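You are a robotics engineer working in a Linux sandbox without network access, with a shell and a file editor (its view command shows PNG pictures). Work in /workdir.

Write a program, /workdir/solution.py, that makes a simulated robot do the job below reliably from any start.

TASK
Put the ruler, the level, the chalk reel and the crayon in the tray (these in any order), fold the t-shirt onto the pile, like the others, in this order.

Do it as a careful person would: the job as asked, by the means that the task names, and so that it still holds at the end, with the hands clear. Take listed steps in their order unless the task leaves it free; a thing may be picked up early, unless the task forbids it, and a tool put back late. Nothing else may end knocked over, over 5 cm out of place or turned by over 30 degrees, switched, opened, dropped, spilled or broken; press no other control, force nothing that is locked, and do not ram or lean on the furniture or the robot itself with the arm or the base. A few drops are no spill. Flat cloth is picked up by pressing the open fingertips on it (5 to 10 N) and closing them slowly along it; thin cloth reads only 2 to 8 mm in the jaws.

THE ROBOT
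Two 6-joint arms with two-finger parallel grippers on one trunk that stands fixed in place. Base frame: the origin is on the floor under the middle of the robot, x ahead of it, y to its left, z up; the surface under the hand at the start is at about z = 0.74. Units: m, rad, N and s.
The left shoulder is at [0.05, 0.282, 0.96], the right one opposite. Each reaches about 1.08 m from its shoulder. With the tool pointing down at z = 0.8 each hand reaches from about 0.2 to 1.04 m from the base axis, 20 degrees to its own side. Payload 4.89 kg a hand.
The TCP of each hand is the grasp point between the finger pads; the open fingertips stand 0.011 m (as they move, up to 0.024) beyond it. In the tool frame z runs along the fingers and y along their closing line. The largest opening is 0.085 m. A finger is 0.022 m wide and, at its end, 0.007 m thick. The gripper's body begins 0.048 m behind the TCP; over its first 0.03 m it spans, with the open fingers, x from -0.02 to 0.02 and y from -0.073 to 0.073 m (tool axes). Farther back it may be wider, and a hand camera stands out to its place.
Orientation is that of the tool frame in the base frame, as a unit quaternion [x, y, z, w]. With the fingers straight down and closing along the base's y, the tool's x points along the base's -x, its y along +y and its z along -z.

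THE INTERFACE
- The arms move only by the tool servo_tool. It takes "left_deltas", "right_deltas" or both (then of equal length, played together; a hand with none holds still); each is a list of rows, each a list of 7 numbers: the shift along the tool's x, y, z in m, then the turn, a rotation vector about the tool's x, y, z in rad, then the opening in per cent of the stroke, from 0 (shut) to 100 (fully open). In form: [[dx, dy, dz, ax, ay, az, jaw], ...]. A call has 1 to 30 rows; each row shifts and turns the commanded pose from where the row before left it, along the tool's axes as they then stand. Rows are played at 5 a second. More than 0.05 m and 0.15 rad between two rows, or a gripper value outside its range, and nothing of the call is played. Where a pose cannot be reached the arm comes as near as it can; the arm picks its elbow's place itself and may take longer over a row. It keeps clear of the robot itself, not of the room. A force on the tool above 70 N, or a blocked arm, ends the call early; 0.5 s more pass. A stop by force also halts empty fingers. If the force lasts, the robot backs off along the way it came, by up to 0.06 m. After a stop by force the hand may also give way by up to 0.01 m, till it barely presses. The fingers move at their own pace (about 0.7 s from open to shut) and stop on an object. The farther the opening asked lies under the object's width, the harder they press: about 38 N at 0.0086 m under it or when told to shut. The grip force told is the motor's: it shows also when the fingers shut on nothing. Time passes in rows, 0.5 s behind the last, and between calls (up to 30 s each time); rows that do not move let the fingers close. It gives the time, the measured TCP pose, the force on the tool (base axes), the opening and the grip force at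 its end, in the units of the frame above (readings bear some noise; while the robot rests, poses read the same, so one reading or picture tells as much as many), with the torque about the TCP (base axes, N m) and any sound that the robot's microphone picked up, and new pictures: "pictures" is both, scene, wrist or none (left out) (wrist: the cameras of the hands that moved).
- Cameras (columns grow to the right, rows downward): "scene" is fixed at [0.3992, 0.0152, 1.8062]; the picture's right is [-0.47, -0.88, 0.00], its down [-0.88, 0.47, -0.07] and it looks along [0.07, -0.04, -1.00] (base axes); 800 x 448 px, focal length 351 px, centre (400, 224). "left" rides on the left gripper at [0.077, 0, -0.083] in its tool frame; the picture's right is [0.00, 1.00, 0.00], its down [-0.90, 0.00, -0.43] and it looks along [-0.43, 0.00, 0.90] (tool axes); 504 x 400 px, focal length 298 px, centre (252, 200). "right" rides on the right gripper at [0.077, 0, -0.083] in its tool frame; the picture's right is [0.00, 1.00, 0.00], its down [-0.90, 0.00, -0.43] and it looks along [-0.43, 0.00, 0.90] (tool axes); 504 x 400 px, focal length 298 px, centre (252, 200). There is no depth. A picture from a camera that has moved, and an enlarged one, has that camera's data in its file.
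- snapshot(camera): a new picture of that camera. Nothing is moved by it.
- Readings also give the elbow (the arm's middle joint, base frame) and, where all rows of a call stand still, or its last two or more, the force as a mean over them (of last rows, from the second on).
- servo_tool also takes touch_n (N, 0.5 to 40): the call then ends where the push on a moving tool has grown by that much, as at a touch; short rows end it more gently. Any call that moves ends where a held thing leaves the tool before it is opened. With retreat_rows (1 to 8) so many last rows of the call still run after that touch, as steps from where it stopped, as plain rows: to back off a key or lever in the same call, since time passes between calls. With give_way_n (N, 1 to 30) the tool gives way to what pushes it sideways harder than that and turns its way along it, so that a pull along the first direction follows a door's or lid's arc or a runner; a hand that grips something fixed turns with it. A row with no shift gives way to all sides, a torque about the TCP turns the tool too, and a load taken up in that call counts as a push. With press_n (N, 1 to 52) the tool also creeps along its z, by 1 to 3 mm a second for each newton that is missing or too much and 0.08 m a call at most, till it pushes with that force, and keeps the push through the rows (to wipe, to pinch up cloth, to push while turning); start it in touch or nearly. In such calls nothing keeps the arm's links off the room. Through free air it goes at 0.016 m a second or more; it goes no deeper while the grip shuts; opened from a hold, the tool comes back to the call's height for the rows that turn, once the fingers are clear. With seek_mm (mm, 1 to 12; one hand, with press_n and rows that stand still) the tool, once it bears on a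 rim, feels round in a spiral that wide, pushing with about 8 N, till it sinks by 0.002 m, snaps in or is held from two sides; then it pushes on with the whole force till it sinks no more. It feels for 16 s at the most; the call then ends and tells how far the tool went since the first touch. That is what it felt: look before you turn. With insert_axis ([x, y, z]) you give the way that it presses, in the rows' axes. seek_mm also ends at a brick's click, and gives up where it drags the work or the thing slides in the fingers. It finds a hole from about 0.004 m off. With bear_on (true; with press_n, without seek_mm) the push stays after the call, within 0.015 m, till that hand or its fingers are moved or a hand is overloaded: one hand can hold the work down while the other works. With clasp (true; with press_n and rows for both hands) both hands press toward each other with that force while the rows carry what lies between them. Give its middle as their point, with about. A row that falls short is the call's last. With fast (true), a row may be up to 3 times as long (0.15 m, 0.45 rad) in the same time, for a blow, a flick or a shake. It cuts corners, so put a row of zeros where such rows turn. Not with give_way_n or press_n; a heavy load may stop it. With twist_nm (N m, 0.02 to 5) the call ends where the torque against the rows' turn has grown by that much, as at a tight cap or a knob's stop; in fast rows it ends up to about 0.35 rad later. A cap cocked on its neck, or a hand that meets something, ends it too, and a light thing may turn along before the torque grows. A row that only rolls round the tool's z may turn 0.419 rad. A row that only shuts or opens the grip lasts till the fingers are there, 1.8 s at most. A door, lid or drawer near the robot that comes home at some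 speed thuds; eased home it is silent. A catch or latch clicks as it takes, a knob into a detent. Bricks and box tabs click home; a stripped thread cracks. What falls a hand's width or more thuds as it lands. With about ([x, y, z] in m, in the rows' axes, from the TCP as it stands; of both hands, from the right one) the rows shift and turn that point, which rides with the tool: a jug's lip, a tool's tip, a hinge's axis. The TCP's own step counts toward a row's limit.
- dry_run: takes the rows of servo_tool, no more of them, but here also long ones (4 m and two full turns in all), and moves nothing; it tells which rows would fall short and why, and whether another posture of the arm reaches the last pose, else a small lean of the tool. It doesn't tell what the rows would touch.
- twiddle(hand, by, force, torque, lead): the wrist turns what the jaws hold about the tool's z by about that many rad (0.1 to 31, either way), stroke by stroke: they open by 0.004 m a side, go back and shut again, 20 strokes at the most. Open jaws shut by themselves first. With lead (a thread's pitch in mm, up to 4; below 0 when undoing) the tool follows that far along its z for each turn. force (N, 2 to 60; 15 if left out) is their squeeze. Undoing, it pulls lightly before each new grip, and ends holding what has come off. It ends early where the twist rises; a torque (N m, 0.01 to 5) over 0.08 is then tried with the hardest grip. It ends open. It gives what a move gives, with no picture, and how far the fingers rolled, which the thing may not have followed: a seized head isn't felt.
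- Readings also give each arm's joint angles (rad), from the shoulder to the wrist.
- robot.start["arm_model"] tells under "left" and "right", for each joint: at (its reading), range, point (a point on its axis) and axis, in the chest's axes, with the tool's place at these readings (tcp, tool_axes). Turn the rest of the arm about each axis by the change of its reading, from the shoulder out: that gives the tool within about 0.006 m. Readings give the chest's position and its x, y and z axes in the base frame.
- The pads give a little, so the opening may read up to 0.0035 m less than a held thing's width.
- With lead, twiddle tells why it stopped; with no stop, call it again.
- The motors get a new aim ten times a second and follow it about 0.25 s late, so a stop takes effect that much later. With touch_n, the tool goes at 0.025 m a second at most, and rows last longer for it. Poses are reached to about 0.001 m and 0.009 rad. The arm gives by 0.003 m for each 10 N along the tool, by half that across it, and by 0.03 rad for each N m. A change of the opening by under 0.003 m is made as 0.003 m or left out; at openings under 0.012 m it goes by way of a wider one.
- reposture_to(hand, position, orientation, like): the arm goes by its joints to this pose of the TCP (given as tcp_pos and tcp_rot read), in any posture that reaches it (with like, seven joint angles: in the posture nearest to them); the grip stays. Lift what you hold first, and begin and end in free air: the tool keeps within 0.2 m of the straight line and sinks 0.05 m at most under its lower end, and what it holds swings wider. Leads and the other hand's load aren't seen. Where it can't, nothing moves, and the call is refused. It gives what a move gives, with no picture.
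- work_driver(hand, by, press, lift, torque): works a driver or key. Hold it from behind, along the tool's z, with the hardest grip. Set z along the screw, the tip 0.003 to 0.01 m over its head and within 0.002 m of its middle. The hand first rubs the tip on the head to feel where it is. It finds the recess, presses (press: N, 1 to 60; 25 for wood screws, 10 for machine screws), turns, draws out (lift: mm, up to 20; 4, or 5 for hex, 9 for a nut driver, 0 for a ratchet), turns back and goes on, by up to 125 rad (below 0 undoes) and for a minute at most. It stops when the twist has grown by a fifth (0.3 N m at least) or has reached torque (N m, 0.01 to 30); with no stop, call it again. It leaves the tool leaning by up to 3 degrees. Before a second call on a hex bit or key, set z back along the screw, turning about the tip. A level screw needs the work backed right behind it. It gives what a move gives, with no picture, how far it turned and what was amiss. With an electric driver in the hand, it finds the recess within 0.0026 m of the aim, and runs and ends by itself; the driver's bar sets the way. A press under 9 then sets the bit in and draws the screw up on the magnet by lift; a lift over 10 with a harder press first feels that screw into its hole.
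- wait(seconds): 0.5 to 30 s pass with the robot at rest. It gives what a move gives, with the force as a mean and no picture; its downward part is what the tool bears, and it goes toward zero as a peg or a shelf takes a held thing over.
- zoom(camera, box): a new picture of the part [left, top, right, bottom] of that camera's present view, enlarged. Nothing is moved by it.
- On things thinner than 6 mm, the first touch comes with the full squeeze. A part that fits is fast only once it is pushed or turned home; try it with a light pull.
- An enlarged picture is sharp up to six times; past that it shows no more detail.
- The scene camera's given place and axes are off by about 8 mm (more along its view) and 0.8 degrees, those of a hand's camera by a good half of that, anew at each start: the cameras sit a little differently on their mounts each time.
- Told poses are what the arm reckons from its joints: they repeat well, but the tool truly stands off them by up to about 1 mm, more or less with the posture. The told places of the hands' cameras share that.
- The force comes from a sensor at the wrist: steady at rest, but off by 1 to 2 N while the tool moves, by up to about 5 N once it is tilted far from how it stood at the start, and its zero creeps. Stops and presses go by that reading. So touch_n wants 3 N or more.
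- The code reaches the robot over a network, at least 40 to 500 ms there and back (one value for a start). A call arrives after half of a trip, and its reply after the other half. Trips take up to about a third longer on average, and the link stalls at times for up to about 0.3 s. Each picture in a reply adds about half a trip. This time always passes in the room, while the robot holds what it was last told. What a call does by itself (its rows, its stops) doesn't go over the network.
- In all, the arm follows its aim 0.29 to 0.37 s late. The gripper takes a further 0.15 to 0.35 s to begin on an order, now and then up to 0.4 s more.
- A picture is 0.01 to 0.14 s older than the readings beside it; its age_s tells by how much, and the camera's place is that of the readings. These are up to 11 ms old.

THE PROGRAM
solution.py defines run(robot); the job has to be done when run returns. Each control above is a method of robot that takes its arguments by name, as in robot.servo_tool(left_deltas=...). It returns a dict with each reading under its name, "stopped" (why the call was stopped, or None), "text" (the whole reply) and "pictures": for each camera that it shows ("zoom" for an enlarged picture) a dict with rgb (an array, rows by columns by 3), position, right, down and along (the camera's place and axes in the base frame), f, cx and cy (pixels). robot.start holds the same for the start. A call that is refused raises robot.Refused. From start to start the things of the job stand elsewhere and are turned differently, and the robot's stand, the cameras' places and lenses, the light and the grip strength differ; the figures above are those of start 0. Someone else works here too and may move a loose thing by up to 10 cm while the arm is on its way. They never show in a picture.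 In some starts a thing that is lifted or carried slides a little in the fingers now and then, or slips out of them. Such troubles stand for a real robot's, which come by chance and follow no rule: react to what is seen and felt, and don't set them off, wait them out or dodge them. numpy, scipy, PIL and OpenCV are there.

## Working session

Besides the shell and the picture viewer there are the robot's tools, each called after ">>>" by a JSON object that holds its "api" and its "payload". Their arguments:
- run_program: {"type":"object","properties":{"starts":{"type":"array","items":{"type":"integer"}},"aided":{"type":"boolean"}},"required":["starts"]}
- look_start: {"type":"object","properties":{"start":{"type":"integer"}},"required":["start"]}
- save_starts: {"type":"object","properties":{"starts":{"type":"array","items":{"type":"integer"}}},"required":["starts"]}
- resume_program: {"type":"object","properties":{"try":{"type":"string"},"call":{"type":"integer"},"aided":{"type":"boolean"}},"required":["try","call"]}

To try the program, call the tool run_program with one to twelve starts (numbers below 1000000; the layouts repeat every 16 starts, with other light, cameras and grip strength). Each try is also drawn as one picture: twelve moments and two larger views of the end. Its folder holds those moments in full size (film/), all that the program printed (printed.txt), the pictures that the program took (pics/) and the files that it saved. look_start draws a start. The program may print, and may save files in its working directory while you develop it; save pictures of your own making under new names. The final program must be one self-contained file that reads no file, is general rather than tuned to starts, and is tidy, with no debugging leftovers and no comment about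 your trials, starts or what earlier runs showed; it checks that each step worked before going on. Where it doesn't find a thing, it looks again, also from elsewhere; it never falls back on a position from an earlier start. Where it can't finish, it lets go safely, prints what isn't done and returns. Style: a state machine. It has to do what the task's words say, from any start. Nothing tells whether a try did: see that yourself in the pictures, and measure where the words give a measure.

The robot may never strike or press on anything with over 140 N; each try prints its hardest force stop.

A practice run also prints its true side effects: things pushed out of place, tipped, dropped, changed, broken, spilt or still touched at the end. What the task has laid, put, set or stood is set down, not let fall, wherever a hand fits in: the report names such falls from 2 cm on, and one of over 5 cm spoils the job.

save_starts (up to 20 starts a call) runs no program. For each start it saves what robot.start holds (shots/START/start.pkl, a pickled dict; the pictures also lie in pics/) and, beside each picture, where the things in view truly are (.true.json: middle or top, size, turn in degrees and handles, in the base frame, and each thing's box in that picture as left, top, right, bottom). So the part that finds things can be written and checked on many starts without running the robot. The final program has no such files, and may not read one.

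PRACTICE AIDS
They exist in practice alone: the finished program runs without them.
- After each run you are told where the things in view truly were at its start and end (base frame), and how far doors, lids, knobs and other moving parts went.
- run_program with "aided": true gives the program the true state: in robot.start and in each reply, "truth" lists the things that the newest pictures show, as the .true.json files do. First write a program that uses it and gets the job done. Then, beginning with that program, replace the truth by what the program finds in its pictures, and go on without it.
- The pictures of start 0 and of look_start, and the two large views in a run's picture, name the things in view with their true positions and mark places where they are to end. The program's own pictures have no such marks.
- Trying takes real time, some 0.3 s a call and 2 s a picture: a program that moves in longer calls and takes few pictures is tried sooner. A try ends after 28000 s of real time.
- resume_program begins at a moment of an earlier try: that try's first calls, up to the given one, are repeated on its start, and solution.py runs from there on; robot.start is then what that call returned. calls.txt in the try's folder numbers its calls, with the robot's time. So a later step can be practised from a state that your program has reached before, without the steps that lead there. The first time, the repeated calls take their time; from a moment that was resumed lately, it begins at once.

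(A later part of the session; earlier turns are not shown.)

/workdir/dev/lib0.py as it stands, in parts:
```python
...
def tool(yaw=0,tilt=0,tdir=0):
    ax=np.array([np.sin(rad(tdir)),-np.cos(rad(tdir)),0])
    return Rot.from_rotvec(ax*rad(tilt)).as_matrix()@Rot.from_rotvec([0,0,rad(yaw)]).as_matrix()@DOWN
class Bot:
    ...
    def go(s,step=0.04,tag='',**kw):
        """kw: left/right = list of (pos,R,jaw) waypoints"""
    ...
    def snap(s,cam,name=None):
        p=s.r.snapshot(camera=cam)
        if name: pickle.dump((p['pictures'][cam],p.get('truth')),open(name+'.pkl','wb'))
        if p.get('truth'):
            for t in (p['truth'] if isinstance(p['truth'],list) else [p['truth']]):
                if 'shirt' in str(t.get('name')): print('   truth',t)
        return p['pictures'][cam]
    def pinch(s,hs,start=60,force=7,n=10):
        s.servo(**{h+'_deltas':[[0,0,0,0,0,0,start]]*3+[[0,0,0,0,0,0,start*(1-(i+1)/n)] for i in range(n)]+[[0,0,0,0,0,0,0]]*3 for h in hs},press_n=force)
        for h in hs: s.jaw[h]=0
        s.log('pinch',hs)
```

>>> {"api": "run_program", "payload": {"starts": [1], "aided": true}}

```text
start 1: the program ran to its end; ended at 48 s after 26 calls; force stops 0; side effects: none; picture: runs/003_start1/film.png
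truly, at the start (base frame, m): ruler middle [0.349, 0.325, 0.748], turned -99.0 degrees; tray top [0.554, 0.23, 0.744], turned 102.0 degrees; level middle [0.335, 0.23, 0.749], turned 3.0 degrees; chalk reel middle [0.373, 0.162, 0.755], turned 5.0 degrees; crayon middle [0.342, 0.042, 0.748], turned 4.0 degrees; blue t-shirt middle [0.635, -0.219, 0.742], its own corners (two of the hem, then the upper outer ends) [[0.255, 0.01, 0.742], [0.281, -0.487, 0.742], [0.836, -0.571, 0.741], [0.798, 0.152, 0.742]], the middle of its top edge [0.948, -0.203, 0.742], 100% lying open; tray middle [0.554, 0.23, 0.76], turned -78.0 degrees
truly, at the end (base frame, m): ruler middle [0.349, 0.325, 0.748], turned -99.0 degrees; tray top [0.554, 0.23, 0.744], turned 102.0 degrees; level middle [0.335, 0.23, 0.749], turned 3.0 degrees; chalk reel middle [0.373, 0.162, 0.755], turned 5.0 degrees; crayon middle [0.342, 0.042, 0.748], turned 4.0 degrees; blue t-shirt middle [0.629, -0.191, 0.745], its own corners (two of the hem, then the upper outer ends) [[0.278, -0.099, 0.742], [0.303, -0.245, 0.742], [0.8, -0.56, 0.741], [0.775, 0.15, 0.741]], the middle of its top edge [0.932, -0.199, 0.742], 82% lying open; tray middle [0.554, 0.23, 0.76], turned -78.0 degrees; folded blue t-shirt middle [0.444, -0.664, 0.769], turned -89.0 degrees; folded blue t-shirt middle [0.461, -0.659, 0.749], turned -91.0 degrees
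2], [0.8, -0.561, 0.741], [0.775, 0.15, 0.741]], 'lies_open': 0.78, 'neck': [0.932, -0.199, 0.742]}
[227s t=38.2] go  stop=None l: p=[0.4502, 0.2503, 0.95] F=[-0.8, 2.7, 0.6] o=0.0853 g=0.1
   truth {'name': 'blue t-shirt', 'centre': [0.642, -0.193, 0.785], 'corners': [[0.303, -0.245, 0.742], [0.78, -0.579, 0.743], [0.952, -0.12, 0.742], [0.753, 0.167, 0.742]], 'top_z': 1.039, 'own_corners': [[0.359, -0.126, 0.959], [0.303, -0.245, 0.742], [0.8, -0.561, 0.741], [0.775, 0.15, 0.741]], 'lies_open': 0.78, 'neck': [0.932, -0.199, 0.742]}
[268s t=41.5] go  stop=None r: p=[0.2794, -0.1001, 0.7723] F=[0.8, -0.6, 5.2] o=0.0043 g=22.4
   truth {'name': 'blue t-shirt', 'centre': [0.628, -0.191, 0.745], 'corners': [[0.255, -0.088, 0.75], [0.78, -0.578, 0.743], [0.952, -0.12, 0.742], [0.753, 0.167, 0.742]], 'top_z': 0.777, 'own_corners': [[0.276, -0.102, 0.741], [0.303, -0.245, 0.742], [0.8, -0.56, 0.741], [0.775, 0.15, 0.741]], 'lies_open': 0.82, 'neck': [0.932, -0.199, 0.742]}
[292s t=44.2] go  stop=None r: p=[0.2796, -0.1003, 0.773] F=[0.0, 0.3, 0.5] o=0.0508 g=0.0
[307s t=47.0] go  stop=None r: p=[0.3034, -0.3997, 0.998] F=[0.6, 0.4, 0.1] o=0.0508 g=0.1
   truth {'name': 'blue t-shirt', 'centre': [0.629, -0.191, 0.745], 'corners': [[0.262, -0.113, 0.766], [0.78, -0.578, 0.743], [0.952, -0.12, 0.742], [0.753, 0.167, 0.742]], 'top_z': 0.779, 'own_corners': [[0.278, -0.099, 0.742], [0.303, -0.245, 0.742], [0.8, -0.56, 0.741], [0.775, 0.15, 0.741]], 'lies_open': 0.82, 'neck': [0.932, -0.199, 0.742]}
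   truth {'name': 'folded blue t-shirt', 'centre': [0.444, -0.664, 0.769], 'size': [0.286, 0.372, 0.02], 'yaw': -89.0, 'tilt': 0, 'foot_top_z': [0.76, 0.779]}
   truth {'name': 'folded blue t-shirt', 'centre': [0.461, -0.659, 0.749], 'size': [0.286, 0.372, 0.02], 'yaw': -91.0, 'tilt': 0, 'foot_top_z': [0.736, 0.762]}
   truth {'name': 'blue t-shirt', 'centre': [0.629, -0.191, 0.745], 'corners': [[0.262, -0.113, 0.766], [0.78, -0.578, 0.743], [0.952, -0.12, 0.742], [0.753, 0.167, 0.742]], 'top_z': 0.779, 'own_corners': [[0.278, -0.099, 0.742], [0.303, -0.245, 0.742], [0.8, -0.56, 0.741], [0.775, 0.15, 0.741]], 'lies_open': 0.82, 'neck': [0.932, -0.199, 0.742]}
   truth {'name': 'folded blue t-shirt', 'centre': [0.444, -0.664, 0.769], 'size': [0.286, 0.372, 0.02], 'yaw': -89.0, 'tilt': 0, 'foot_top_z': [0.76, 0.779]}
   truth {'name': 'folded blue t-shirt', 'centre': [0.461, -0.659, 0.749], 'size': [0.286, 0.372, 0.02], 'yaw': -91.0, 'tilt': 0, 'foot_top_z': [0.736, 0.762]}
```

```bash
cd /workdir; ls runs/003_start1 runs/003_start1/*; cat runs/003_start1/calls.txt | cut -c1-200; grep -v "truth {" runs/003_start1/printed.txt | cut -c1-300
```

```text
runs/003_start1/calls.txt
runs/003_start1/film.png
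runs/003_start1/pile_a.pkl
runs/003_start1/pile_b.pkl
runs/003_start1/printed.txt
runs/003_start1/solution.py

runs/003_start1:
calls.txt
film
film.png
pics
pile_a.pkl
pile_b.pkl
printed.txt
solution.py

runs/003_start1/film:
00_0s.png
01_7s.png
02_15s.png
03_20s.png
04_30s.png
05_32s.png
06_32s.png
07_35s.png
08_42s.png
09_47s.png
10_47s.png
11_48s.png

runs/003_start1/pics:
000_left.json
000_left.png
000_right.json
000_right.png
000_scene.json
000_scene.png
002_right.json
002_right.png
005_right.json
005_right.png
013_right.json
013_right.png
017_right.json
017_right.png
019_right.json
019_right.png
020_scene.json
020_scene.png
022_scene.json
022_scene.png
024_left.json
024_left.png
027_left.json
027_left.png
031_scene.json
031_scene.png
032_left.json
032_left.png
1 3.6 s servo_tool
2 3.8 s snapshot
3 7.0 s servo_tool
4 7.2 s snapshot
5 10.5 s servo_tool
6 14.7 s servo_tool
7 15.9 s servo_tool
8 19.7 s servo_tool
9 21.1 s servo_tool
10 21.3 s snapshot
11 23.1 s servo_tool
12 29.6 s servo_tool
13 29.7 s snapshot
14 31.6 s servo_tool
15 31.8 s snapshot
16 32.1 s snapshot
17 34.6 s servo_tool
18 34.7 s snapshot
19 38.2 s servo_tool
20 38.4 s snapshot
21 41.5 s servo_tool
22 41.7 s snapshot
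23 44.2 s servo_tool
24 47.0 s servo_tool
25 47.2 s snapshot
26 47.5 s snapshot
dict_keys(['stopped', 'text', 'time', 'left_tcp_pos', 'left_tcp_rot', 'left_force', 'left_moment', 'left_opening', 'left_grip_force', 'left_joint angles', 'left_elbow', 'right_tcp_pos', 'right_tcp_rot', 'right_force', 'right_moment', 'right_opening', 'right_grip_force', 'right_joint angles', 'right_
[{'name': 'ruler', 'centre': [0.349, 0.325, 0.748], 'size': [0.12, 0.016, 0.024], 'yaw': -99.0, 'tilt': 90, 'foot_top_z': [0.74, 0.756]}, {'name': 'tray', 'top': [0.554, 0.23, 0.744], 'size': [0.158, 0.188], 'yaw': 102.0}, {'name': 'level', 'centre': [0.335, 0.23, 0.749], 'size': [0.1, 0.032, 0.018]
[4s t=3.6] go  stop=None r: p=[0.3998, -0.6501, 1.1001] F=[-0.2, 0.0, 0.2] o=0.0853 g=0.0
[8s t=7.0] go  stop=None r: p=[0.4495, -0.4004, 0.8596] F=[-0.8, -0.3, -0.1] o=0.0853 g=0.0
[14s t=10.5] go  stop=None r: p=[0.5, -0.6502, 0.8784] F=[-0.2, 0.1, 0.2] o=0.0 g=17.7
[19s t=14.7] go  stop=stopped in row 17 (right hand): the force on the tool changed by as much as was asked; the commanded pose now lies on the row's line, as far along as the tool got r: p=[0.5003, -0.6498, 0.8031] F=[0.1, 0.0, -0.3] o=0.0 g=17.2
time: 14.7
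left_tcp_pos: [0.5909, 0.3644, 0.9756]
left_tcp_rot: [0.0, 1.0, 0.0, 0.0]
left_force: [-0.3, 0.3, -0.2]
left_moment: [-0.05, -0.03, 0.0]
left_opening: 0.0853
left_grip_force: 0.2
left_joint angles: [-0.15, 0.141, 0.0, 1.859, 2.002, 1.571, -0.148]
left_elbow: [0.1199, 0.4221, 1.3809]
right_tcp_pos: [0.5003, -0.6498, 0.8031]
right_tcp_rot: [0.002, 1.0, 0.002, 0.0]
right_force: [0.1, 0.0, -0.3]
right_moment: [-0.01, 0.02, -0.01]
right_opening: 0.0
right_grip_force: 17.2
right_joint angles: [-0.756, 0.347, 0.0, 2.154, 2.498, 1.567, -0.752]
right_elbow: [0.17, -0.514, 1.3601]
right joints allow a turn about the tool's z of: [3.665, -2.269]
chest position: [0.0, 0.0003, 0.9599]
chest axes: [[1.0, 0.0, -0.0001], [0.0, 1.0, 0.0], [0.0001, 0.0, 1.0]]
stopped in row 17 (right hand): the force on the tool changed by as much as was asked; the commanded pose now lies on the row's line, as far along as the tool got
[21s t=15.9] go  stop=None r: p=[0.4995, -0.6494, 0.8801] F=[0.1, 0.2, -0.3] o=0.0 g=17.3
[25s t=19.7] go  stop=None r: p=[0.2812, -0.0997, 0.8819] F=[0.2, 0.2, 0.0] o=0.0423 g=0.0
[27s t=21.1] go  stop=None r: p=[0.2807, -0.0988, 0.7802] F=[-0.5, 0.7, 0.8] o=0.0423 g=0.0
[37s t=23.1] go  stop=stopped in row 6 (right hand): the force on the tool changed by as much as was asked; the commanded pose now lies on the row's line, as far along as the tool got r: p=[0.2807, -0.0992, 0.7651] F=[-0.1, 0.5, 2.0] o=0.0429 g=0.2
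time: 23.1
left_tcp_pos: [0.5908, 0.3645, 0.9756]
left_tcp_rot: [0.0, 1.0, 0.0, 0.0]
left_force: [-0.4, 0.0, -0.7]
left_moment: [0.01, -0.03, -0.02]
left_opening: 0.0853
left_grip_force: 0.1
left_joint angles: [-0.15, 0.141, 0.0, 1.859, 2.002, 1.571, -0.15]
left_elbow: [0.1199, 0.4221, 1.3809]
right_tcp_pos: [0.2807, -0.0992, 0.7651]
right_tcp_rot: [-0.002, 1.0, 0.003, -0.001]
right_force: [-0.1, 0.5, 2.0]
right_moment: [-0.11, -0.01, 0.01]
right_opening: 0.0429
right_grip_force: 0.2
right_joint angles: [0.614, 0.274, 0.0, 2.475, 2.751, 1.566, 0.609]
right_elbow: [0.1499, -0.348, 1.369]
right joints allow a turn about the tool's z of: [2.443, -3.665]
chest position: [-0.0001, 0.0003, 0.9599]
chest axes: [[1.0, 0.0, 0.0], [0.0, 1.0, 0.0], [0.0, 0.0, 1.0]]
stopped in row 6 (right hand): the force on the tool changed by as much as was asked; the commanded pose now lies on the row's line, as far along as the tool got
[101s t=29.6] pinch stop=None r: p=[0.281, -0.0993, 0.7668] F=[0.0, 1.2, 5.5] o=0.0043 g=22.4
time: 29.6
left_tcp_pos: [0.5908, 0.3645, 0.9756]
left_tcp_rot: [0.0, 1.0, 0.0, 0.0]
left_force: [-0.6, 0.2, -0.6]
left_mean force: [-0.61, 0.18, -0.62]
left_moment: [-0.03, -0.06, -0.02]
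left_opening: 0.0853
left_grip_force: 0.1
left_joint angles: [-0.15, 0.141, 0.0, 1.859, 2.002, 1.571, -0.15]
left_elbow: [0.1199, 0.4221, 1.3809]
right_tcp_pos: [0.281, -0.0993, 0.7668]
right_tcp_rot: [-0.002, 1.0, 0.005, 0.0]
right_force: [0.0, 1.2, 5.5]
right_mean force: [0.19, -0.18, 7.16]
right_moment: [-0.07, -0.07, -0.01]
right_opening: 0.0043
right_grip_force: 22.4
right_joint angles: [0.609, 0.267, 0.0, 2.478, 2.751, 1.562, 0.606]
right_elbow: [0.1481, -0.35, 1.37]
right joints allow a turn about the tool's z of: [2.443, -3.665]
chest position: [-0.0001, 0.0003, 0.9599]
chest axes: [[1.0, 0.0, 0.0], [0.0, 1.0, -0.0001], [0.0, 0.0001, 1.0]]
[130s t=31.6] go  stop=None r: p=[0.2789, -0.0997, 0.8473] F=[0.4, -0.4, -1.0] o=0.0043 g=22.3
[170s t=34.6] go  stop=None r: p=[0.4008, -0.1007, 1.0501] F=[-0.3, 0.3, -0.2] o=0.0043 g=22.5
[227s t=38.2] go  stop=None l: p=[0.4502, 0.2503, 0.95] F=[-0.8, 2.7, 0.6] o=0.0853 g=0.1
[268s t=41.5] go  stop=None r: p=[0.2794, -0.1001, 0.7723] F=[0.8, -0.6, 5.2] o=0.0043 g=22.4
[292s t=44.2] go  stop=None r: p=[0.2796, -0.1003, 0.773] F=[0.0, 0.3, 0.5] o=0.0508 g=0.0
[307s t=47.0] go  stop=None r: p=[0.3034, -0.3997, 0.998] F=[0.6, 0.4, 0.1] o=0.0508 g=0.1
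```

View /workdir/runs/003_start1/film.png

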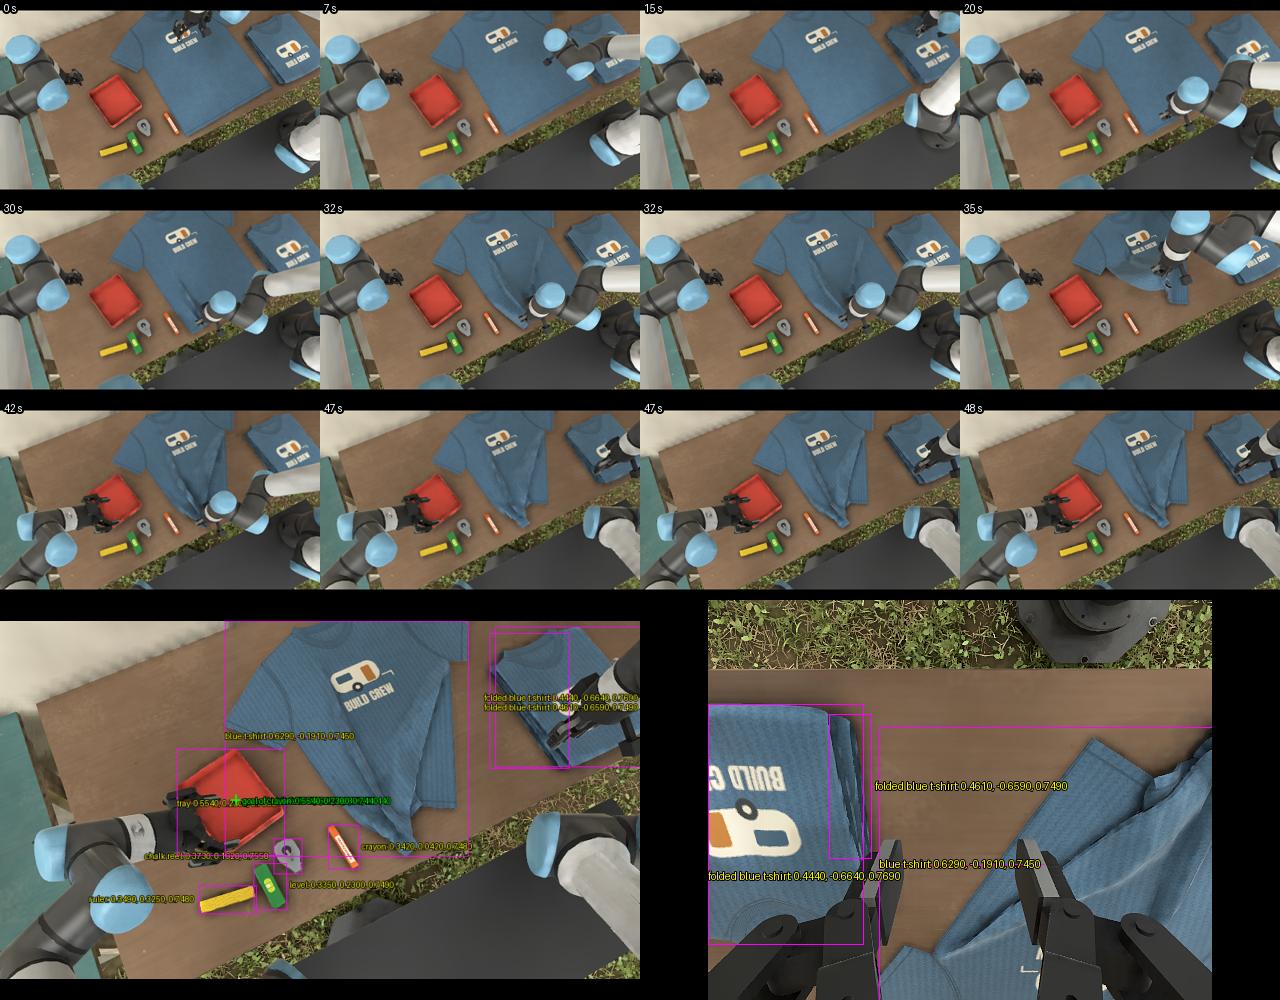

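```bash
cd /workdir; cat > dev/mont.py <<'E'
import sys
from PIL import Image, ImageDraw
out=sys.argv[1]; cols=int(sys.argv[2]); h=int(sys.argv[3]); fs=sys.argv[4:]
ims=[Image.open(f).convert('RGB') for f in fs]
ims=[i.resize((round(i.width*h/i.height),h),Image.LANCZOS) for i in ims]
rows=[ims[i:i+cols] for i in range(0,len(ims),cols)]
W=max(sum(i.width for i in r) for r in rows)
M=Image.new('RGB',(W,h*len(rows))); d=ImageDraw.Draw(M); k=0
for j,r in enumerate(rows):
    x=0
    for i in r:
        M.paste(i,(x,j*h)); d.text((x+3,j*h+3),fs[k].split('/')[-1],fill=(255,255,0)); x+=i.width; k+=1
M.save(out)
E
cd runs/003_start1/pics; python3 ../../../dev/mont.py /workdir/v/m.png 3 400 002_right.png 005_right.png 013_right.png 017_right.png 019_right.png 024_left.png 027_left.png 032_left.png
```

```text
(no output)
```

View /workdir/v/m.png

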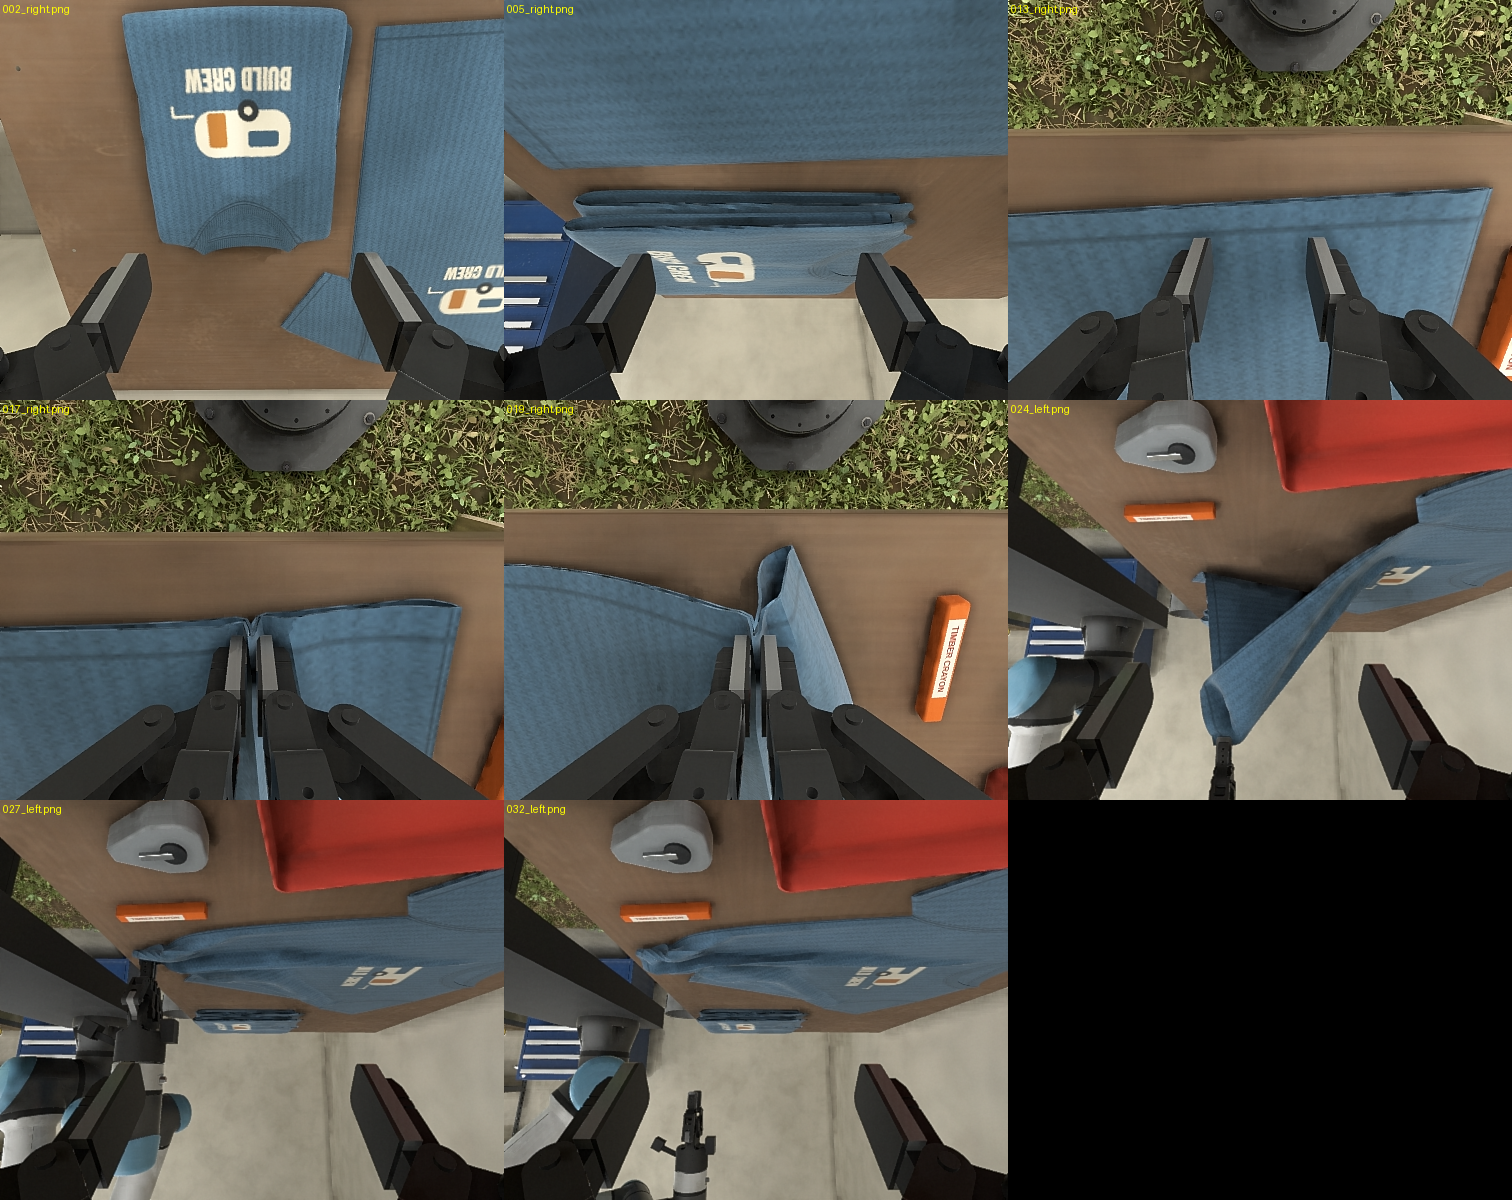

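```bash
cd /workdir; grep -n "folded" runs/003_start1/printed.txt | cut -c1-100 | head -3; cat > dev/lib1.py <<'E'
class Frame:
    def __init__(s,truth):
        t=[t for t in truth if t['name']=='blue t-shirt'][0]
        c=np.array(t['own_corners'])[:,:2]; s.o=(c[0]+c[1])/2
        s.v=(c[0]-c[1])/np.linalg.norm(c[0]-c[1]); s.u=np.array([s.v[1],-s.v[0]]); s.yaw=np.degrees(np.arctan2(s.u[1],s.u[0]))
    def __call__(s,u,v,h):
        return np.r_[s.o+u*s.u+v*s.v,0.764+h]
def tilt_for(h,p):
    r=np.hypot(p[0]-0.06,p[1]-(0.42 if h=='left' else -0.42)); 
    return float(np.clip((r-0.89+max(0,p[2]-0.85)*0.42)/0.004,0,50))
def touch(b,**kw):
    for h,w in kw.items():
        b.go(**{h:w},touch_n=3,step=0.005)
def shots(b,*cams):
    for c in cams or ('scene','left'): b.snap(c)
E
cat > dev/e2.py <<'E'
def run(robot):
    b=Bot(robot); F=Frame(robot.start['truth']); key=round(robot.start['left_tcp_pos'][0],3)
    V={0.591:'A',0.572:'B',0.465:'C',0.550:'D'}[key]; print(V,F.o,F.yaw)
    J=40
    def line(v,h,j,du=0,ul=0.025,ur=0.64,t=None):
        pl,pr=F(ul+du,v,h),F(ur+du,v,h)
        return (pl,tool(F.yaw),j),(pr,tool(F.yaw,tilt_for('right',pr) if t is None else t,F.yaw),j)
    def both(ws,**kw):
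        b.go(left=[w[0] for w in ws],right=[w[1] for w in ws],**kw)
    def grab(w):
        up=[(p+[0,0,0.12],R,J) for p,R,j in w]; near=[(p+[0,0,0.008],R,J) for p,R,j in w]
        both([up,near]); b.pinch(['left','right'],J,n=6)
    def release(w,d=(0,0,0.12)):
        both([[(None,None,25)]*2]); both([[(p+d,R,25) for p,R,j in w]],step=0.03)
    def look():
        b.go(left=([0.35,0.3,1.05],tool(),100),right=(F(0.28,0,0.42),tool(),100)); b.snap('right')
        b.go(right=([0.3,-0.9,1.1],tool(),100)); b.snap('scene')
    if V in 'AB':
        grab(line(0.14,0,J)); shots(b)
        S=dict(ul=0.02,ur=0.645)
        both([line(0.14,0.05,0,**S),line(0.10,0.28,0,**S)],step=0.03); shots(b)
        both([line(0.08,0.54,0,**S)],step=0.03); shots(b)
        if V=='A':
            both([line(0.08,0.49,0,**S),line(-0.14,0.27,0,**S)],step=0.025); shots(b)
            both([line(0.0,0.17,0,**S)],step=0.025); shots(b)
            w=line(0.14,0.01,0,**S); both([w],step=0.025); shots(b)
        else:
            both([line(0.36,0.54,0,**S),line(0.36,0.49,0,**S),line(0.12,0.26,0,**S)],step=0.03); shots(b)
            w=line(-0.15,0.01,0,**S); both([w],step=0.025); shots(b)
        release(w); look()
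    if V=='C':
        def mid(u,h,j,half=0.225):
            pl,pr=F(u,half,h),F(u,-half,h)
            return (pl,tool(F.yaw-90),j),(pr,tool(F.yaw+90),j)
        grab(mid(0.33,0,J)); shots(b)
        both([mid(0.33,0.05,0,0.23),mid(0.40,0.33,0,0.23)],step=0.03); shots(b)
        both([mid(0.33,0.28,0,0.23),mid(0.2,0.16,0,0.23)],step=0.025); shots(b)
        w=mid(0.02,0.01,0,0.23); both([w],step=0.025); shots(b)
        release(w); look()
    if V=='D':
        S=dict(ul=0.02,ur=0.645)
        grab(line(0.14,0,J)); shots(b,'scene','left','right')
        both([line(0.14,0.05,0,**S),line(-0.05,0.25,0,**S)],step=0.03); shots(b)
        w=line(0.20,0.01,0,**S); both([line(-0.03,0.21,0,**S),w],step=0.025); shots(b)
        release(w); look()
E
cat dev/lib0.py dev/lib1.py dev/e2.py > solution.py
```

```text
5:   truth {'name': 'folded blue t-shirt', 'centre': [0.444, -0.664, 0.769], 'size': [0.286, 0.372, 
6:   truth {'name': 'folded blue t-shirt', 'centre': [0.461, -0.659, 0.749], 'size': [0.286, 0.372, 
9:   truth {'name': 'folded blue t-shirt', 'centre': [0.444, -0.664, 0.769], 'size': [0.286, 0.372, 
```

>>> {"api": "run_program", "payload": {"starts": [1,15,12,0], "aided": true}}

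```text
start 1: the program ran to its end; ended at 29 s after 25 calls; force stops 0; side effects: none; picture: runs/004_start1/film.png
truly, at the start (base frame, m): ruler middle [0.349, 0.325, 0.748], turned -99.0 degrees; tray top [0.554, 0.23, 0.744], turned 102.0 degrees; level middle [0.335, 0.23, 0.749], turned 3.0 degrees; chalk reel middle [0.373, 0.162, 0.755], turned 5.0 degrees; crayon middle [0.342, 0.042, 0.748], turned 4.0 degrees; blue t-shirt middle [0.635, -0.219, 0.742], its own corners (two of the hem, then the upper outer ends) [[0.255, 0.01, 0.742], [0.281, -0.487, 0.742], [0.836, -0.571, 0.741], [0.798, 0.152, 0.742]], the middle of its top edge [0.948, -0.203, 0.742], 100% lying open; tray middle [0.554, 0.23, 0.76], turned -78.0 degrees
truly, at the end (base frame, m): ruler middle [0.349, 0.325, 0.748], turned -99.0 degrees; tray top [0.554, 0.23, 0.744], turned 102.0 degrees; level middle [0.335, 0.23, 0.749], turned 3.0 degrees; chalk reel middle [0.373, 0.162, 0.755], turned 5.0 degrees; crayon middle [0.342, 0.042, 0.748], turned 4.0 degrees; blue t-shirt middle [0.635, -0.219, 0.742], its own corners (two of the hem, then the upper outer ends) [[0.255, 0.01, 0.742], [0.281, -0.487, 0.742], [0.836, -0.571, 0.741], [0.798, 0.152, 0.742]], the middle of its top edge [0.948, -0.203, 0.742], 100% lying open; tray middle [0.554, 0.23, 0.76], turned -78.0 degrees; folded blue t-shirt middle [0.444, -0.664, 0.769], turned -89.0 degrees
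0.487, 0.742], [0.836, -0.571, 0.741], [0.798, 0.152, 0.742]], 'lies_open': 1.0, 'neck': [0.948, -0.203, 0.742]}
[34s t=16.1] go  stop=None l: p=[0.2957, -0.0808, 0.824] F=[-0.4, 0.1, 0.4] o=0.0 g=18.8 r: p=[0.8981, -0.0816, 0.8493] F=[0.2, 0.5, -0.2] o=0.0 g=17.8
   truth {'name': 'blue t-shirt', 'centre': [0.635, -0.219, 0.742], 'corners': [[0.255, 0.01, 0.742], [0.281, -0.487, 0.742], [0.827, -0.582, 0.742], [0.788, 0.161, 0.742]], 'top_z': 0.747, 'own_corners': [[0.255, 0.01, 0.742], [0.281, -0.487, 0.742], [0.836, -0.571, 0.741], [0.798, 0.152, 0.742]], 'lies_open': 1.0, 'neck': [0.948, -0.203, 0.742]}
   truth {'name': 'blue t-shirt', 'centre': [0.635, -0.219, 0.742], 'corners': [[0.255, 0.01, 0.742], [0.281, -0.487, 0.742], [0.827, -0.582, 0.742], [0.788, 0.161, 0.742]], 'top_z': 0.747, 'own_corners': [[0.255, 0.01, 0.742], [0.281, -0.487, 0.742], [0.836, -0.571, 0.741], [0.798, 0.152, 0.742]], 'lies_open': 1.0, 'neck': [0.948, -0.203, 0.742]}
[38s t=18.3] go  stop=None l: p=[0.2958, -0.0807, 0.8242] F=[-0.3, 0.2, 0.5] o=0.0209 g=0.0 r: p=[0.8981, -0.0817, 0.8486] F=[-0.3, 0.2, 0.1] o=0.0209 g=0.1
[40s t=19.2] go  stop=stopped in row 1 (left hand): the arm was blocked (arm near the other arm); the commanded pose is now the measured one l: p=[0.2958, -0.0806, 0.8241] F=[-0.2, 0.1, 0.0] o=0.0209 g=0.0 r: p=[0.8982, -0.0817, 0.8484] F=[-0.5, 0.4, 0.1] o=0.0209 g=0.0
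[43s t=22.6] go  stop=None l: p=[0.3498, 0.2998, 1.0495] F=[-0.1, 0.1, -0.1] o=0.0853 g=0.0 r: p=[0.547, -0.2232, 1.1836] F=[0.0, 0.6, -0.3] o=0.0853 g=0.1
   truth {'name': 'blue t-shirt', 'centre': [0.635, -0.219, 0.742], 'corners': [[0.255, 0.01, 0.742], [0.281, -0.487, 0.742], [0.827, -0.582, 0.742], [0.788, 0.161, 0.742]], 'top_z': 0.747, 'own_corners': [[0.255, 0.01, 0.742], [0.281, -0.487, 0.742], [0.836, -0.571, 0.741], [0.798, 0.152, 0.742]], 'lies_open': 1.0, 'neck': [0.948, -0.203, 0.742]}
[50s t=28.4] go  stop=None r: p=[0.297, -0.8981, 1.1033] F=[-0.1, 0.0, -0.3] o=0.0853 g=0.0
   truth {'name': 'blue t-shirt', 'centre': [0.635, -0.219, 0.742], 'corners': [[0.255, 0.01, 0.742], [0.281, -0.487, 0.742], [0.827, -0.582, 0.742], [0.788, 0.161, 0.742]], 'top_z': 0.747, 'own_corners': [[0.255, 0.01, 0.742], [0.281, -0.487, 0.742], [0.836, -0.571, 0.741], [0.798, 0.152, 0.742]], 'lies_open': 1.0, 'neck': [0.948, -0.203, 0.742]}
   truth {'name': 'folded blue t-shirt', 'centre': [0.444, -0.664, 0.769], 'size': [0.286, 0.372, 0.02], 'yaw': -89.0, 'tilt': 0, 'foot_top_z': [0.76, 0.779]}

start 15: the program ran to its end; ended at 29 s after 23 calls; force stops 0; side effects: none; picture: runs/004_start15/film.png
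truly, at the start (base frame, m): ruler middle [0.273, 0.201, 0.748], turned -21.0 degrees; tray top [0.495, 0.086, 0.744], turned 86.0 degrees; level middle [0.38, 0.302, 0.749], turned 166.0 degrees; chalk reel middle [0.287, 0.064, 0.755], turned -10.0 degrees; crayon middle [0.317, -0.02, 0.748], turned -8.0 degrees; blue t-shirt middle [0.585, -0.319, 0.742], its own corners (two of the hem, then the upper outer ends) [[0.205, -0.09, 0.742], [0.232, -0.587, 0.742], [0.786, -0.671, 0.741], [0.748, 0.052, 0.742]], the middle of its top edge [0.898, -0.302, 0.742], 100% lying open; tray middle [0.495, 0.086, 0.76], turned -94.0 degrees
truly, at the end (base frame, m): ruler middle [0.273, 0.201, 0.748], turned -21.0 degrees; tray top [0.495, 0.086, 0.744], turned 86.0 degrees; level middle [0.38, 0.302, 0.749], turned 166.0 degrees; chalk reel middle [0.287, 0.064, 0.755], turned -10.0 degrees; crayon middle [0.317, -0.02, 0.748], turned -8.0 degrees; blue t-shirt middle [0.585, -0.319, 0.742], its own corners (two of the hem, then the upper outer ends) [[0.205, -0.09, 0.742], [0.232, -0.587, 0.742], [0.786, -0.671, 0.741], [0.748, 0.052, 0.742]], the middle of its top edge [0.898, -0.302, 0.742], 100% lying open; folded blue t-shirt middle [0.394, -0.764, 0.769], turned -89.0 degrees; folded blue t-shirt middle [0.411, -0.759, 0.749], turned -91.0 degrees; tray middle [0.495, 0.086, 0.76], turned -94.0 degrees
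.742]], 'lies_open': 1.0, 'neck': [0.898, -0.302, 0.742]}
[33s t=16.6] go  stop=None l: p=[0.2509, -0.1702, 0.8538] F=[-0.5, 0.4, 0.3] o=0.0 g=22.4 r: p=[0.8433, -0.193, 0.868] F=[0.4, 0.4, -0.1] o=0.0 g=23.3
   truth {'name': 'blue t-shirt', 'centre': [0.585, -0.319, 0.742], 'corners': [[0.205, -0.09, 0.742], [0.232, -0.587, 0.742], [0.778, -0.681, 0.742], [0.738, 0.061, 0.742]], 'top_z': 0.747, 'own_corners': [[0.205, -0.09, 0.742], [0.232, -0.587, 0.742], [0.786, -0.671, 0.741], [0.748, 0.052, 0.742]], 'lies_open': 1.0, 'neck': [0.898, -0.302, 0.742]}
   truth {'name': 'blue t-shirt', 'centre': [0.585, -0.319, 0.742], 'corners': [[0.205, -0.09, 0.742], [0.232, -0.587, 0.742], [0.778, -0.681, 0.742], [0.738, 0.061, 0.742]], 'top_z': 0.747, 'own_corners': [[0.205, -0.09, 0.742], [0.232, -0.587, 0.742], [0.786, -0.671, 0.741], [0.748, 0.052, 0.742]], 'lies_open': 1.0, 'neck': [0.898, -0.302, 0.742]}
[37s t=18.8] go  stop=None l: p=[0.251, -0.1702, 0.8538] F=[-0.3, 0.4, 0.2] o=0.0209 g=0.1 r: p=[0.8434, -0.1929, 0.8677] F=[0.5, 0.0, 0.1] o=0.0209 g=0.1
[39s t=19.9] go  stop=None l: p=[0.2502, -0.1762, 0.8549] F=[-0.8, 0.6, 0.1] o=0.0209 g=0.1 r: p=[0.8454, -0.2172, 0.8701] F=[0.1, 0.3, -0.2] o=0.0209 g=0.1
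[43s t=23.5] go  stop=None l: p=[0.3488, 0.2994, 1.0502] F=[-0.3, -0.2, -0.1] o=0.0851 g=0.1 r: p=[0.4981, -0.3231, 1.1851] F=[0.3, -0.3, -0.4] o=0.0851 g=0.0
   truth {'name': 'blue t-shirt', 'centre': [0.585, -0.319, 0.742], 'corners': [[0.205, -0.09, 0.742], [0.232, -0.587, 0.742], [0.778, -0.681, 0.742], [0.738, 0.061, 0.742]], 'top_z': 0.747, 'own_corners': [[0.205, -0.09, 0.742], [0.232, -0.587, 0.742], [0.786, -0.671, 0.741], [0.748, 0.052, 0.742]], 'lies_open': 1.0, 'neck': [0.898, -0.302, 0.742]}
[49s t=28.6] go  stop=None r: p=[0.3006, -0.8978, 1.1019] F=[0.3, -0.5, -0.2] o=0.0851 g=0.0
   truth {'name': 'blue t-shirt', 'centre': [0.585, -0.319, 0.742], 'corners': [[0.205, -0.09, 0.742], [0.232, -0.587, 0.742], [0.778, -0.681, 0.742], [0.738, 0.061, 0.742]], 'top_z': 0.747, 'own_corners': [[0.205, -0.09, 0.742], [0.232, -0.587, 0.742], [0.786, -0.671, 0.741], [0.748, 0.052, 0.742]], 'lies_open': 1.0, 'neck': [0.898, -0.302, 0.742]}
   truth {'name': 'folded blue t-shirt', 'centre': [0.394, -0.764, 0.769], 'size': [0.286, 0.372, 0.02], 'yaw': -89.0, 'tilt': 0, 'foot_top_z': [0.76, 0.779]}
   truth {'name': 'folded blue t-shirt', 'centre': [0.411, -0.759, 0.749], 'size': [0.286, 0.372, 0.02], 'yaw': -91.0, 'tilt': 0, 'foot_top_z': [0.736, 0.762]}

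start 12: the program ran to its end; ended at 43 s after 19 calls; force stops 0; side effects: none; picture: runs/004_start12/film.png
truly, at the start (base frame, m): ruler middle [0.265, 0.253, 0.748], turned 83.0 degrees; tray top [0.535, 0.246, 0.744], turned 76.0 degrees; level middle [0.36, 0.356, 0.749], turned 93.0 degrees; chalk reel middle [0.346, 0.25, 0.755], turned -171.0 degrees; crayon middle [0.306, 0.151, 0.748], turned -13.0 degrees; blue t-shirt middle [0.585, -0.219, 0.742], its own corners (two of the hem, then the upper outer ends) [[0.205, 0.01, 0.742], [0.231, -0.487, 0.742], [0.786, -0.571, 0.741], [0.748, 0.152, 0.742]], the middle of its top edge [0.898, -0.203, 0.742], 100% lying open; tray middle [0.535, 0.246, 0.76], turned -104.0 degrees
truly, at the end (base frame, m): ruler middle [0.265, 0.253, 0.748], turned 83.0 degrees; tray top [0.535, 0.246, 0.744], turned 76.0 degrees; level middle [0.36, 0.356, 0.749], turned 93.0 degrees; chalk reel middle [0.346, 0.25, 0.755], turned -171.0 degrees; crayon middle [0.306, 0.151, 0.748], turned -13.0 degrees; blue t-shirt middle [0.43, -0.229, 0.746], its own corners (two of the hem, then the upper outer ends) [[0.556, 0.026, 0.742], [0.582, -0.462, 0.742], [0.485, -0.478, 0.741], [0.488, 0.032, 0.741]], the middle of its top edge [0.617, -0.217, 0.742], 54% lying open; tray middle [0.535, 0.246, 0.76], turned -104.0 degrees; folded blue t-shirt middle [0.394, -0.664, 0.769], turned -89.0 degrees; folded blue t-shirt middle [0.411, -0.659, 0.749], turned -91.0 degrees
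ize': [0.286, 0.372, 0.02], 'yaw': -89.0, 'tilt': 0, 'foot_top_z': [0.76, 0.779]}
   truth {'name': 'folded blue t-shirt', 'centre': [0.411, -0.659, 0.749], 'size': [0.286, 0.372, 0.02], 'yaw': -91.0, 'tilt': 0, 'foot_top_z': [0.736, 0.762]}
   truth {'name': 'blue t-shirt', 'centre': [0.432, -0.226, 0.753], 'corners': [[0.278, 0.019, 0.792], [0.308, -0.488, 0.807], [0.547, -0.507, 0.744], [0.509, 0.079, 0.749]], 'top_z': 0.809, 'own_corners': [[0.56, 0.027, 0.742], [0.582, -0.46, 0.742], [0.485, -0.477, 0.741], [0.493, 0.034, 0.741]], 'lies_open': 0.5, 'neck': [0.617, -0.215, 0.742]}
   truth {'name': 'folded blue t-shirt', 'centre': [0.394, -0.664, 0.769], 'size': [0.286, 0.372, 0.02], 'yaw': -89.0, 'tilt': 0, 'foot_top_z': [0.76, 0.779]}
   truth {'name': 'folded blue t-shirt', 'centre': [0.411, -0.659, 0.749], 'size': [0.286, 0.372, 0.02], 'yaw': -91.0, 'tilt': 0, 'foot_top_z': [0.736, 0.762]}
[454s t=32.4] go  stop=None l: p=[0.2801, -0.0048, 0.8188] F=[0.0, 0.1, 0.7] o=0.0208 g=0.0 r: p=[0.3079, -0.4647, 0.8217] F=[0.2, 0.0, 0.2] o=0.0208 g=0.0
[458s t=34.2] go  stop=None l: p=[0.2252, -0.0082, 0.8945] F=[-0.1, 0.3, -0.2] o=0.0208 g=0.1 r: p=[0.2504, -0.4674, 0.8942] F=[0.1, -0.2, -0.1] o=0.0208 g=0.0
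[461s t=37.5] go  stop=None l: p=[0.3508, 0.2999, 1.0497] F=[-0.5, -0.3, 0.0] o=0.0848 g=0.1 r: p=[0.4967, -0.2231, 1.1839] F=[-0.5, 0.2, 0.3] o=0.0851 g=0.0
   truth {'name': 'blue t-shirt', 'centre': [0.43, -0.229, 0.746], 'corners': [[0.247, 0.006, 0.749], [0.286, -0.489, 0.745], [0.546, -0.508, 0.744], [0.502, 0.077, 0.749]], 'top_z': 0.779, 'own_corners': [[0.556, 0.026, 0.742], [0.582, -0.462, 0.742], [0.485, -0.478, 0.741], [0.488, 0.032, 0.741]], 'lies_open': 0.54, 'neck': [0.617, -0.217, 0.742]}
[466s t=42.4] go  stop=None r: p=[0.299, -0.9003, 1.0979] F=[-0.3, 0.5, 0.9] o=0.0851 g=0.1
   truth {'name': 'blue t-shirt', 'centre': [0.43, -0.229, 0.746], 'corners': [[0.247, 0.006, 0.749], [0.286, -0.489, 0.745], [0.546, -0.508, 0.744], [0.502, 0.077, 0.749]], 'top_z': 0.779, 'own_corners': [[0.556, 0.026, 0.742], [0.582, -0.462, 0.742], [0.485, -0.478, 0.741], [0.488, 0.032, 0.741]], 'lies_open': 0.54, 'neck': [0.617, -0.217, 0.742]}
   truth {'name': 'folded blue t-shirt', 'centre': [0.394, -0.664, 0.769], 'size': [0.286, 0.372, 0.02], 'yaw': -89.0, 'tilt': 0, 'foot_top_z': [0.76, 0.779]}
   truth {'name': 'folded blue t-shirt', 'centre': [0.411, -0.659, 0.749], 'size': [0.286, 0.372, 0.02], 'yaw': -91.0, 'tilt': 0, 'foot_top_z': [0.736, 0.762]}

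start 0: the program ran to its end; ended at 27 s after 17 calls; force stops 0; side effects: none; picture: runs/004_start0/film.png
truly, at the start (base frame, m): ruler middle [0.542, 0.306, 0.748], turned -35.0 degrees; tray top [0.662, 0.126, 0.744], turned 89.0 degrees; level middle [0.49, 0.175, 0.749], turned 1.0 degrees; chalk reel middle [0.414, 0.048, 0.755], turned -6.0 degrees; crayon middle [0.479, -0.02, 0.748], turned 0.0 degrees; blue t-shirt middle [0.735, -0.319, 0.742], its own corners (two of the hem, then the upper outer ends) [[0.355, -0.09, 0.742], [0.381, -0.587, 0.742], [0.936, -0.671, 0.741], [0.898, 0.052, 0.742]], the middle of its top edge [1.048, -0.303, 0.742], 100% lying open; tray middle [0.662, 0.126, 0.76], turned -91.0 degrees
truly, at the end (base frame, m): ruler middle [0.542, 0.306, 0.748], turned -35.0 degrees; tray top [0.662, 0.126, 0.744], turned 89.0 degrees; level middle [0.49, 0.175, 0.749], turned 1.0 degrees; chalk reel middle [0.414, 0.048, 0.755], turned -6.0 degrees; crayon middle [0.479, -0.02, 0.748], turned 0.0 degrees; blue t-shirt middle [0.735, -0.319, 0.742], its own corners (two of the hem, then the upper outer ends) [[0.355, -0.09, 0.742], [0.381, -0.587, 0.742], [0.936, -0.671, 0.741], [0.898, 0.052, 0.742]], the middle of its top edge [1.048, -0.303, 0.742], 100% lying open; folded blue t-shirt middle [0.544, -0.764, 0.769], turned -89.0 degrees
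7, 0.742], [0.936, -0.671, 0.741], [0.898, 0.052, 0.742]], 'lies_open': 1.0, 'neck': [1.048, -0.303, 0.742]}
[23s t=12.6] go  stop=None l: p=[0.4175, -0.1143, 0.8847] F=[1.0, -0.1, 0.1] o=0.0 g=30.6 r: p=[0.9354, -0.1841, 0.8915] F=[0.7, 0.7, 0.5] o=0.0 g=30.2
   truth {'name': 'blue t-shirt', 'centre': [0.735, -0.319, 0.742], 'corners': [[0.355, -0.09, 0.742], [0.381, -0.587, 0.742], [0.927, -0.682, 0.742], [0.888, 0.061, 0.742]], 'top_z': 0.747, 'own_corners': [[0.355, -0.09, 0.742], [0.381, -0.587, 0.742], [0.936, -0.671, 0.741], [0.898, 0.052, 0.742]], 'lies_open': 1.0, 'neck': [1.048, -0.303, 0.742]}
   truth {'name': 'blue t-shirt', 'centre': [0.735, -0.319, 0.742], 'corners': [[0.355, -0.09, 0.742], [0.381, -0.587, 0.742], [0.927, -0.682, 0.742], [0.888, 0.061, 0.742]], 'top_z': 0.747, 'own_corners': [[0.355, -0.09, 0.742], [0.381, -0.587, 0.742], [0.936, -0.671, 0.741], [0.898, 0.052, 0.742]], 'lies_open': 1.0, 'neck': [1.048, -0.303, 0.742]}
[29s t=15.9] go  stop=None l: p=[0.4176, -0.1144, 0.8846] F=[1.1, 0.2, 0.0] o=0.0208 g=0.0 r: p=[0.9353, -0.1836, 0.8912] F=[0.7, 1.0, 0.3] o=0.0208 g=0.0
[30s t=16.9] go  stop=stopped in row 1 (left hand): the arm was blocked (arm near the other arm); the commanded pose is now the measured one l: p=[0.4176, -0.1143, 0.8846] F=[0.9, -0.2, 0.0] o=0.0208 g=0.0 r: p=[0.9353, -0.1836, 0.8913] F=[0.8, 0.9, 0.4] o=0.0208 g=0.0
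[34s t=20.4] go  stop=None l: p=[0.3503, 0.2994, 1.0502] F=[0.5, 0.1, -0.4] o=0.0851 g=0.1 r: p=[0.648, -0.3244, 1.1839] F=[0.0, 0.4, -0.5] o=0.0851 g=0.1
   truth {'name': 'blue t-shirt', 'centre': [0.735, -0.319, 0.742], 'corners': [[0.355, -0.09, 0.742], [0.381, -0.587, 0.742], [0.927, -0.682, 0.742], [0.888, 0.061, 0.742]], 'top_z': 0.747, 'own_corners': [[0.355, -0.09, 0.742], [0.381, -0.587, 0.742], [0.936, -0.671, 0.741], [0.898, 0.052, 0.742]], 'lies_open': 1.0, 'neck': [1.048, -0.303, 0.742]}
[41s t=26.4] go  stop=None r: p=[0.2996, -0.8986, 1.1032] F=[0.4, 0.4, -0.6] o=0.0851 g=0.0
   truth {'name': 'blue t-shirt', 'centre': [0.735, -0.319, 0.742], 'corners': [[0.355, -0.09, 0.742], [0.381, -0.587, 0.742], [0.927, -0.682, 0.742], [0.888, 0.061, 0.742]], 'top_z': 0.747, 'own_corners': [[0.355, -0.09, 0.742], [0.381, -0.587, 0.742], [0.936, -0.671, 0.741], [0.898, 0.052, 0.742]], 'lies_open': 1.0, 'neck': [1.048, -0.303, 0.742]}
   truth {'name': 'folded blue t-shirt', 'centre': [0.544, -0.764, 0.769], 'size': [0.286, 0.372, 0.02], 'yaw': -89.0, 'tilt': 0, 'foot_top_z': [0.76, 0.779]}
```

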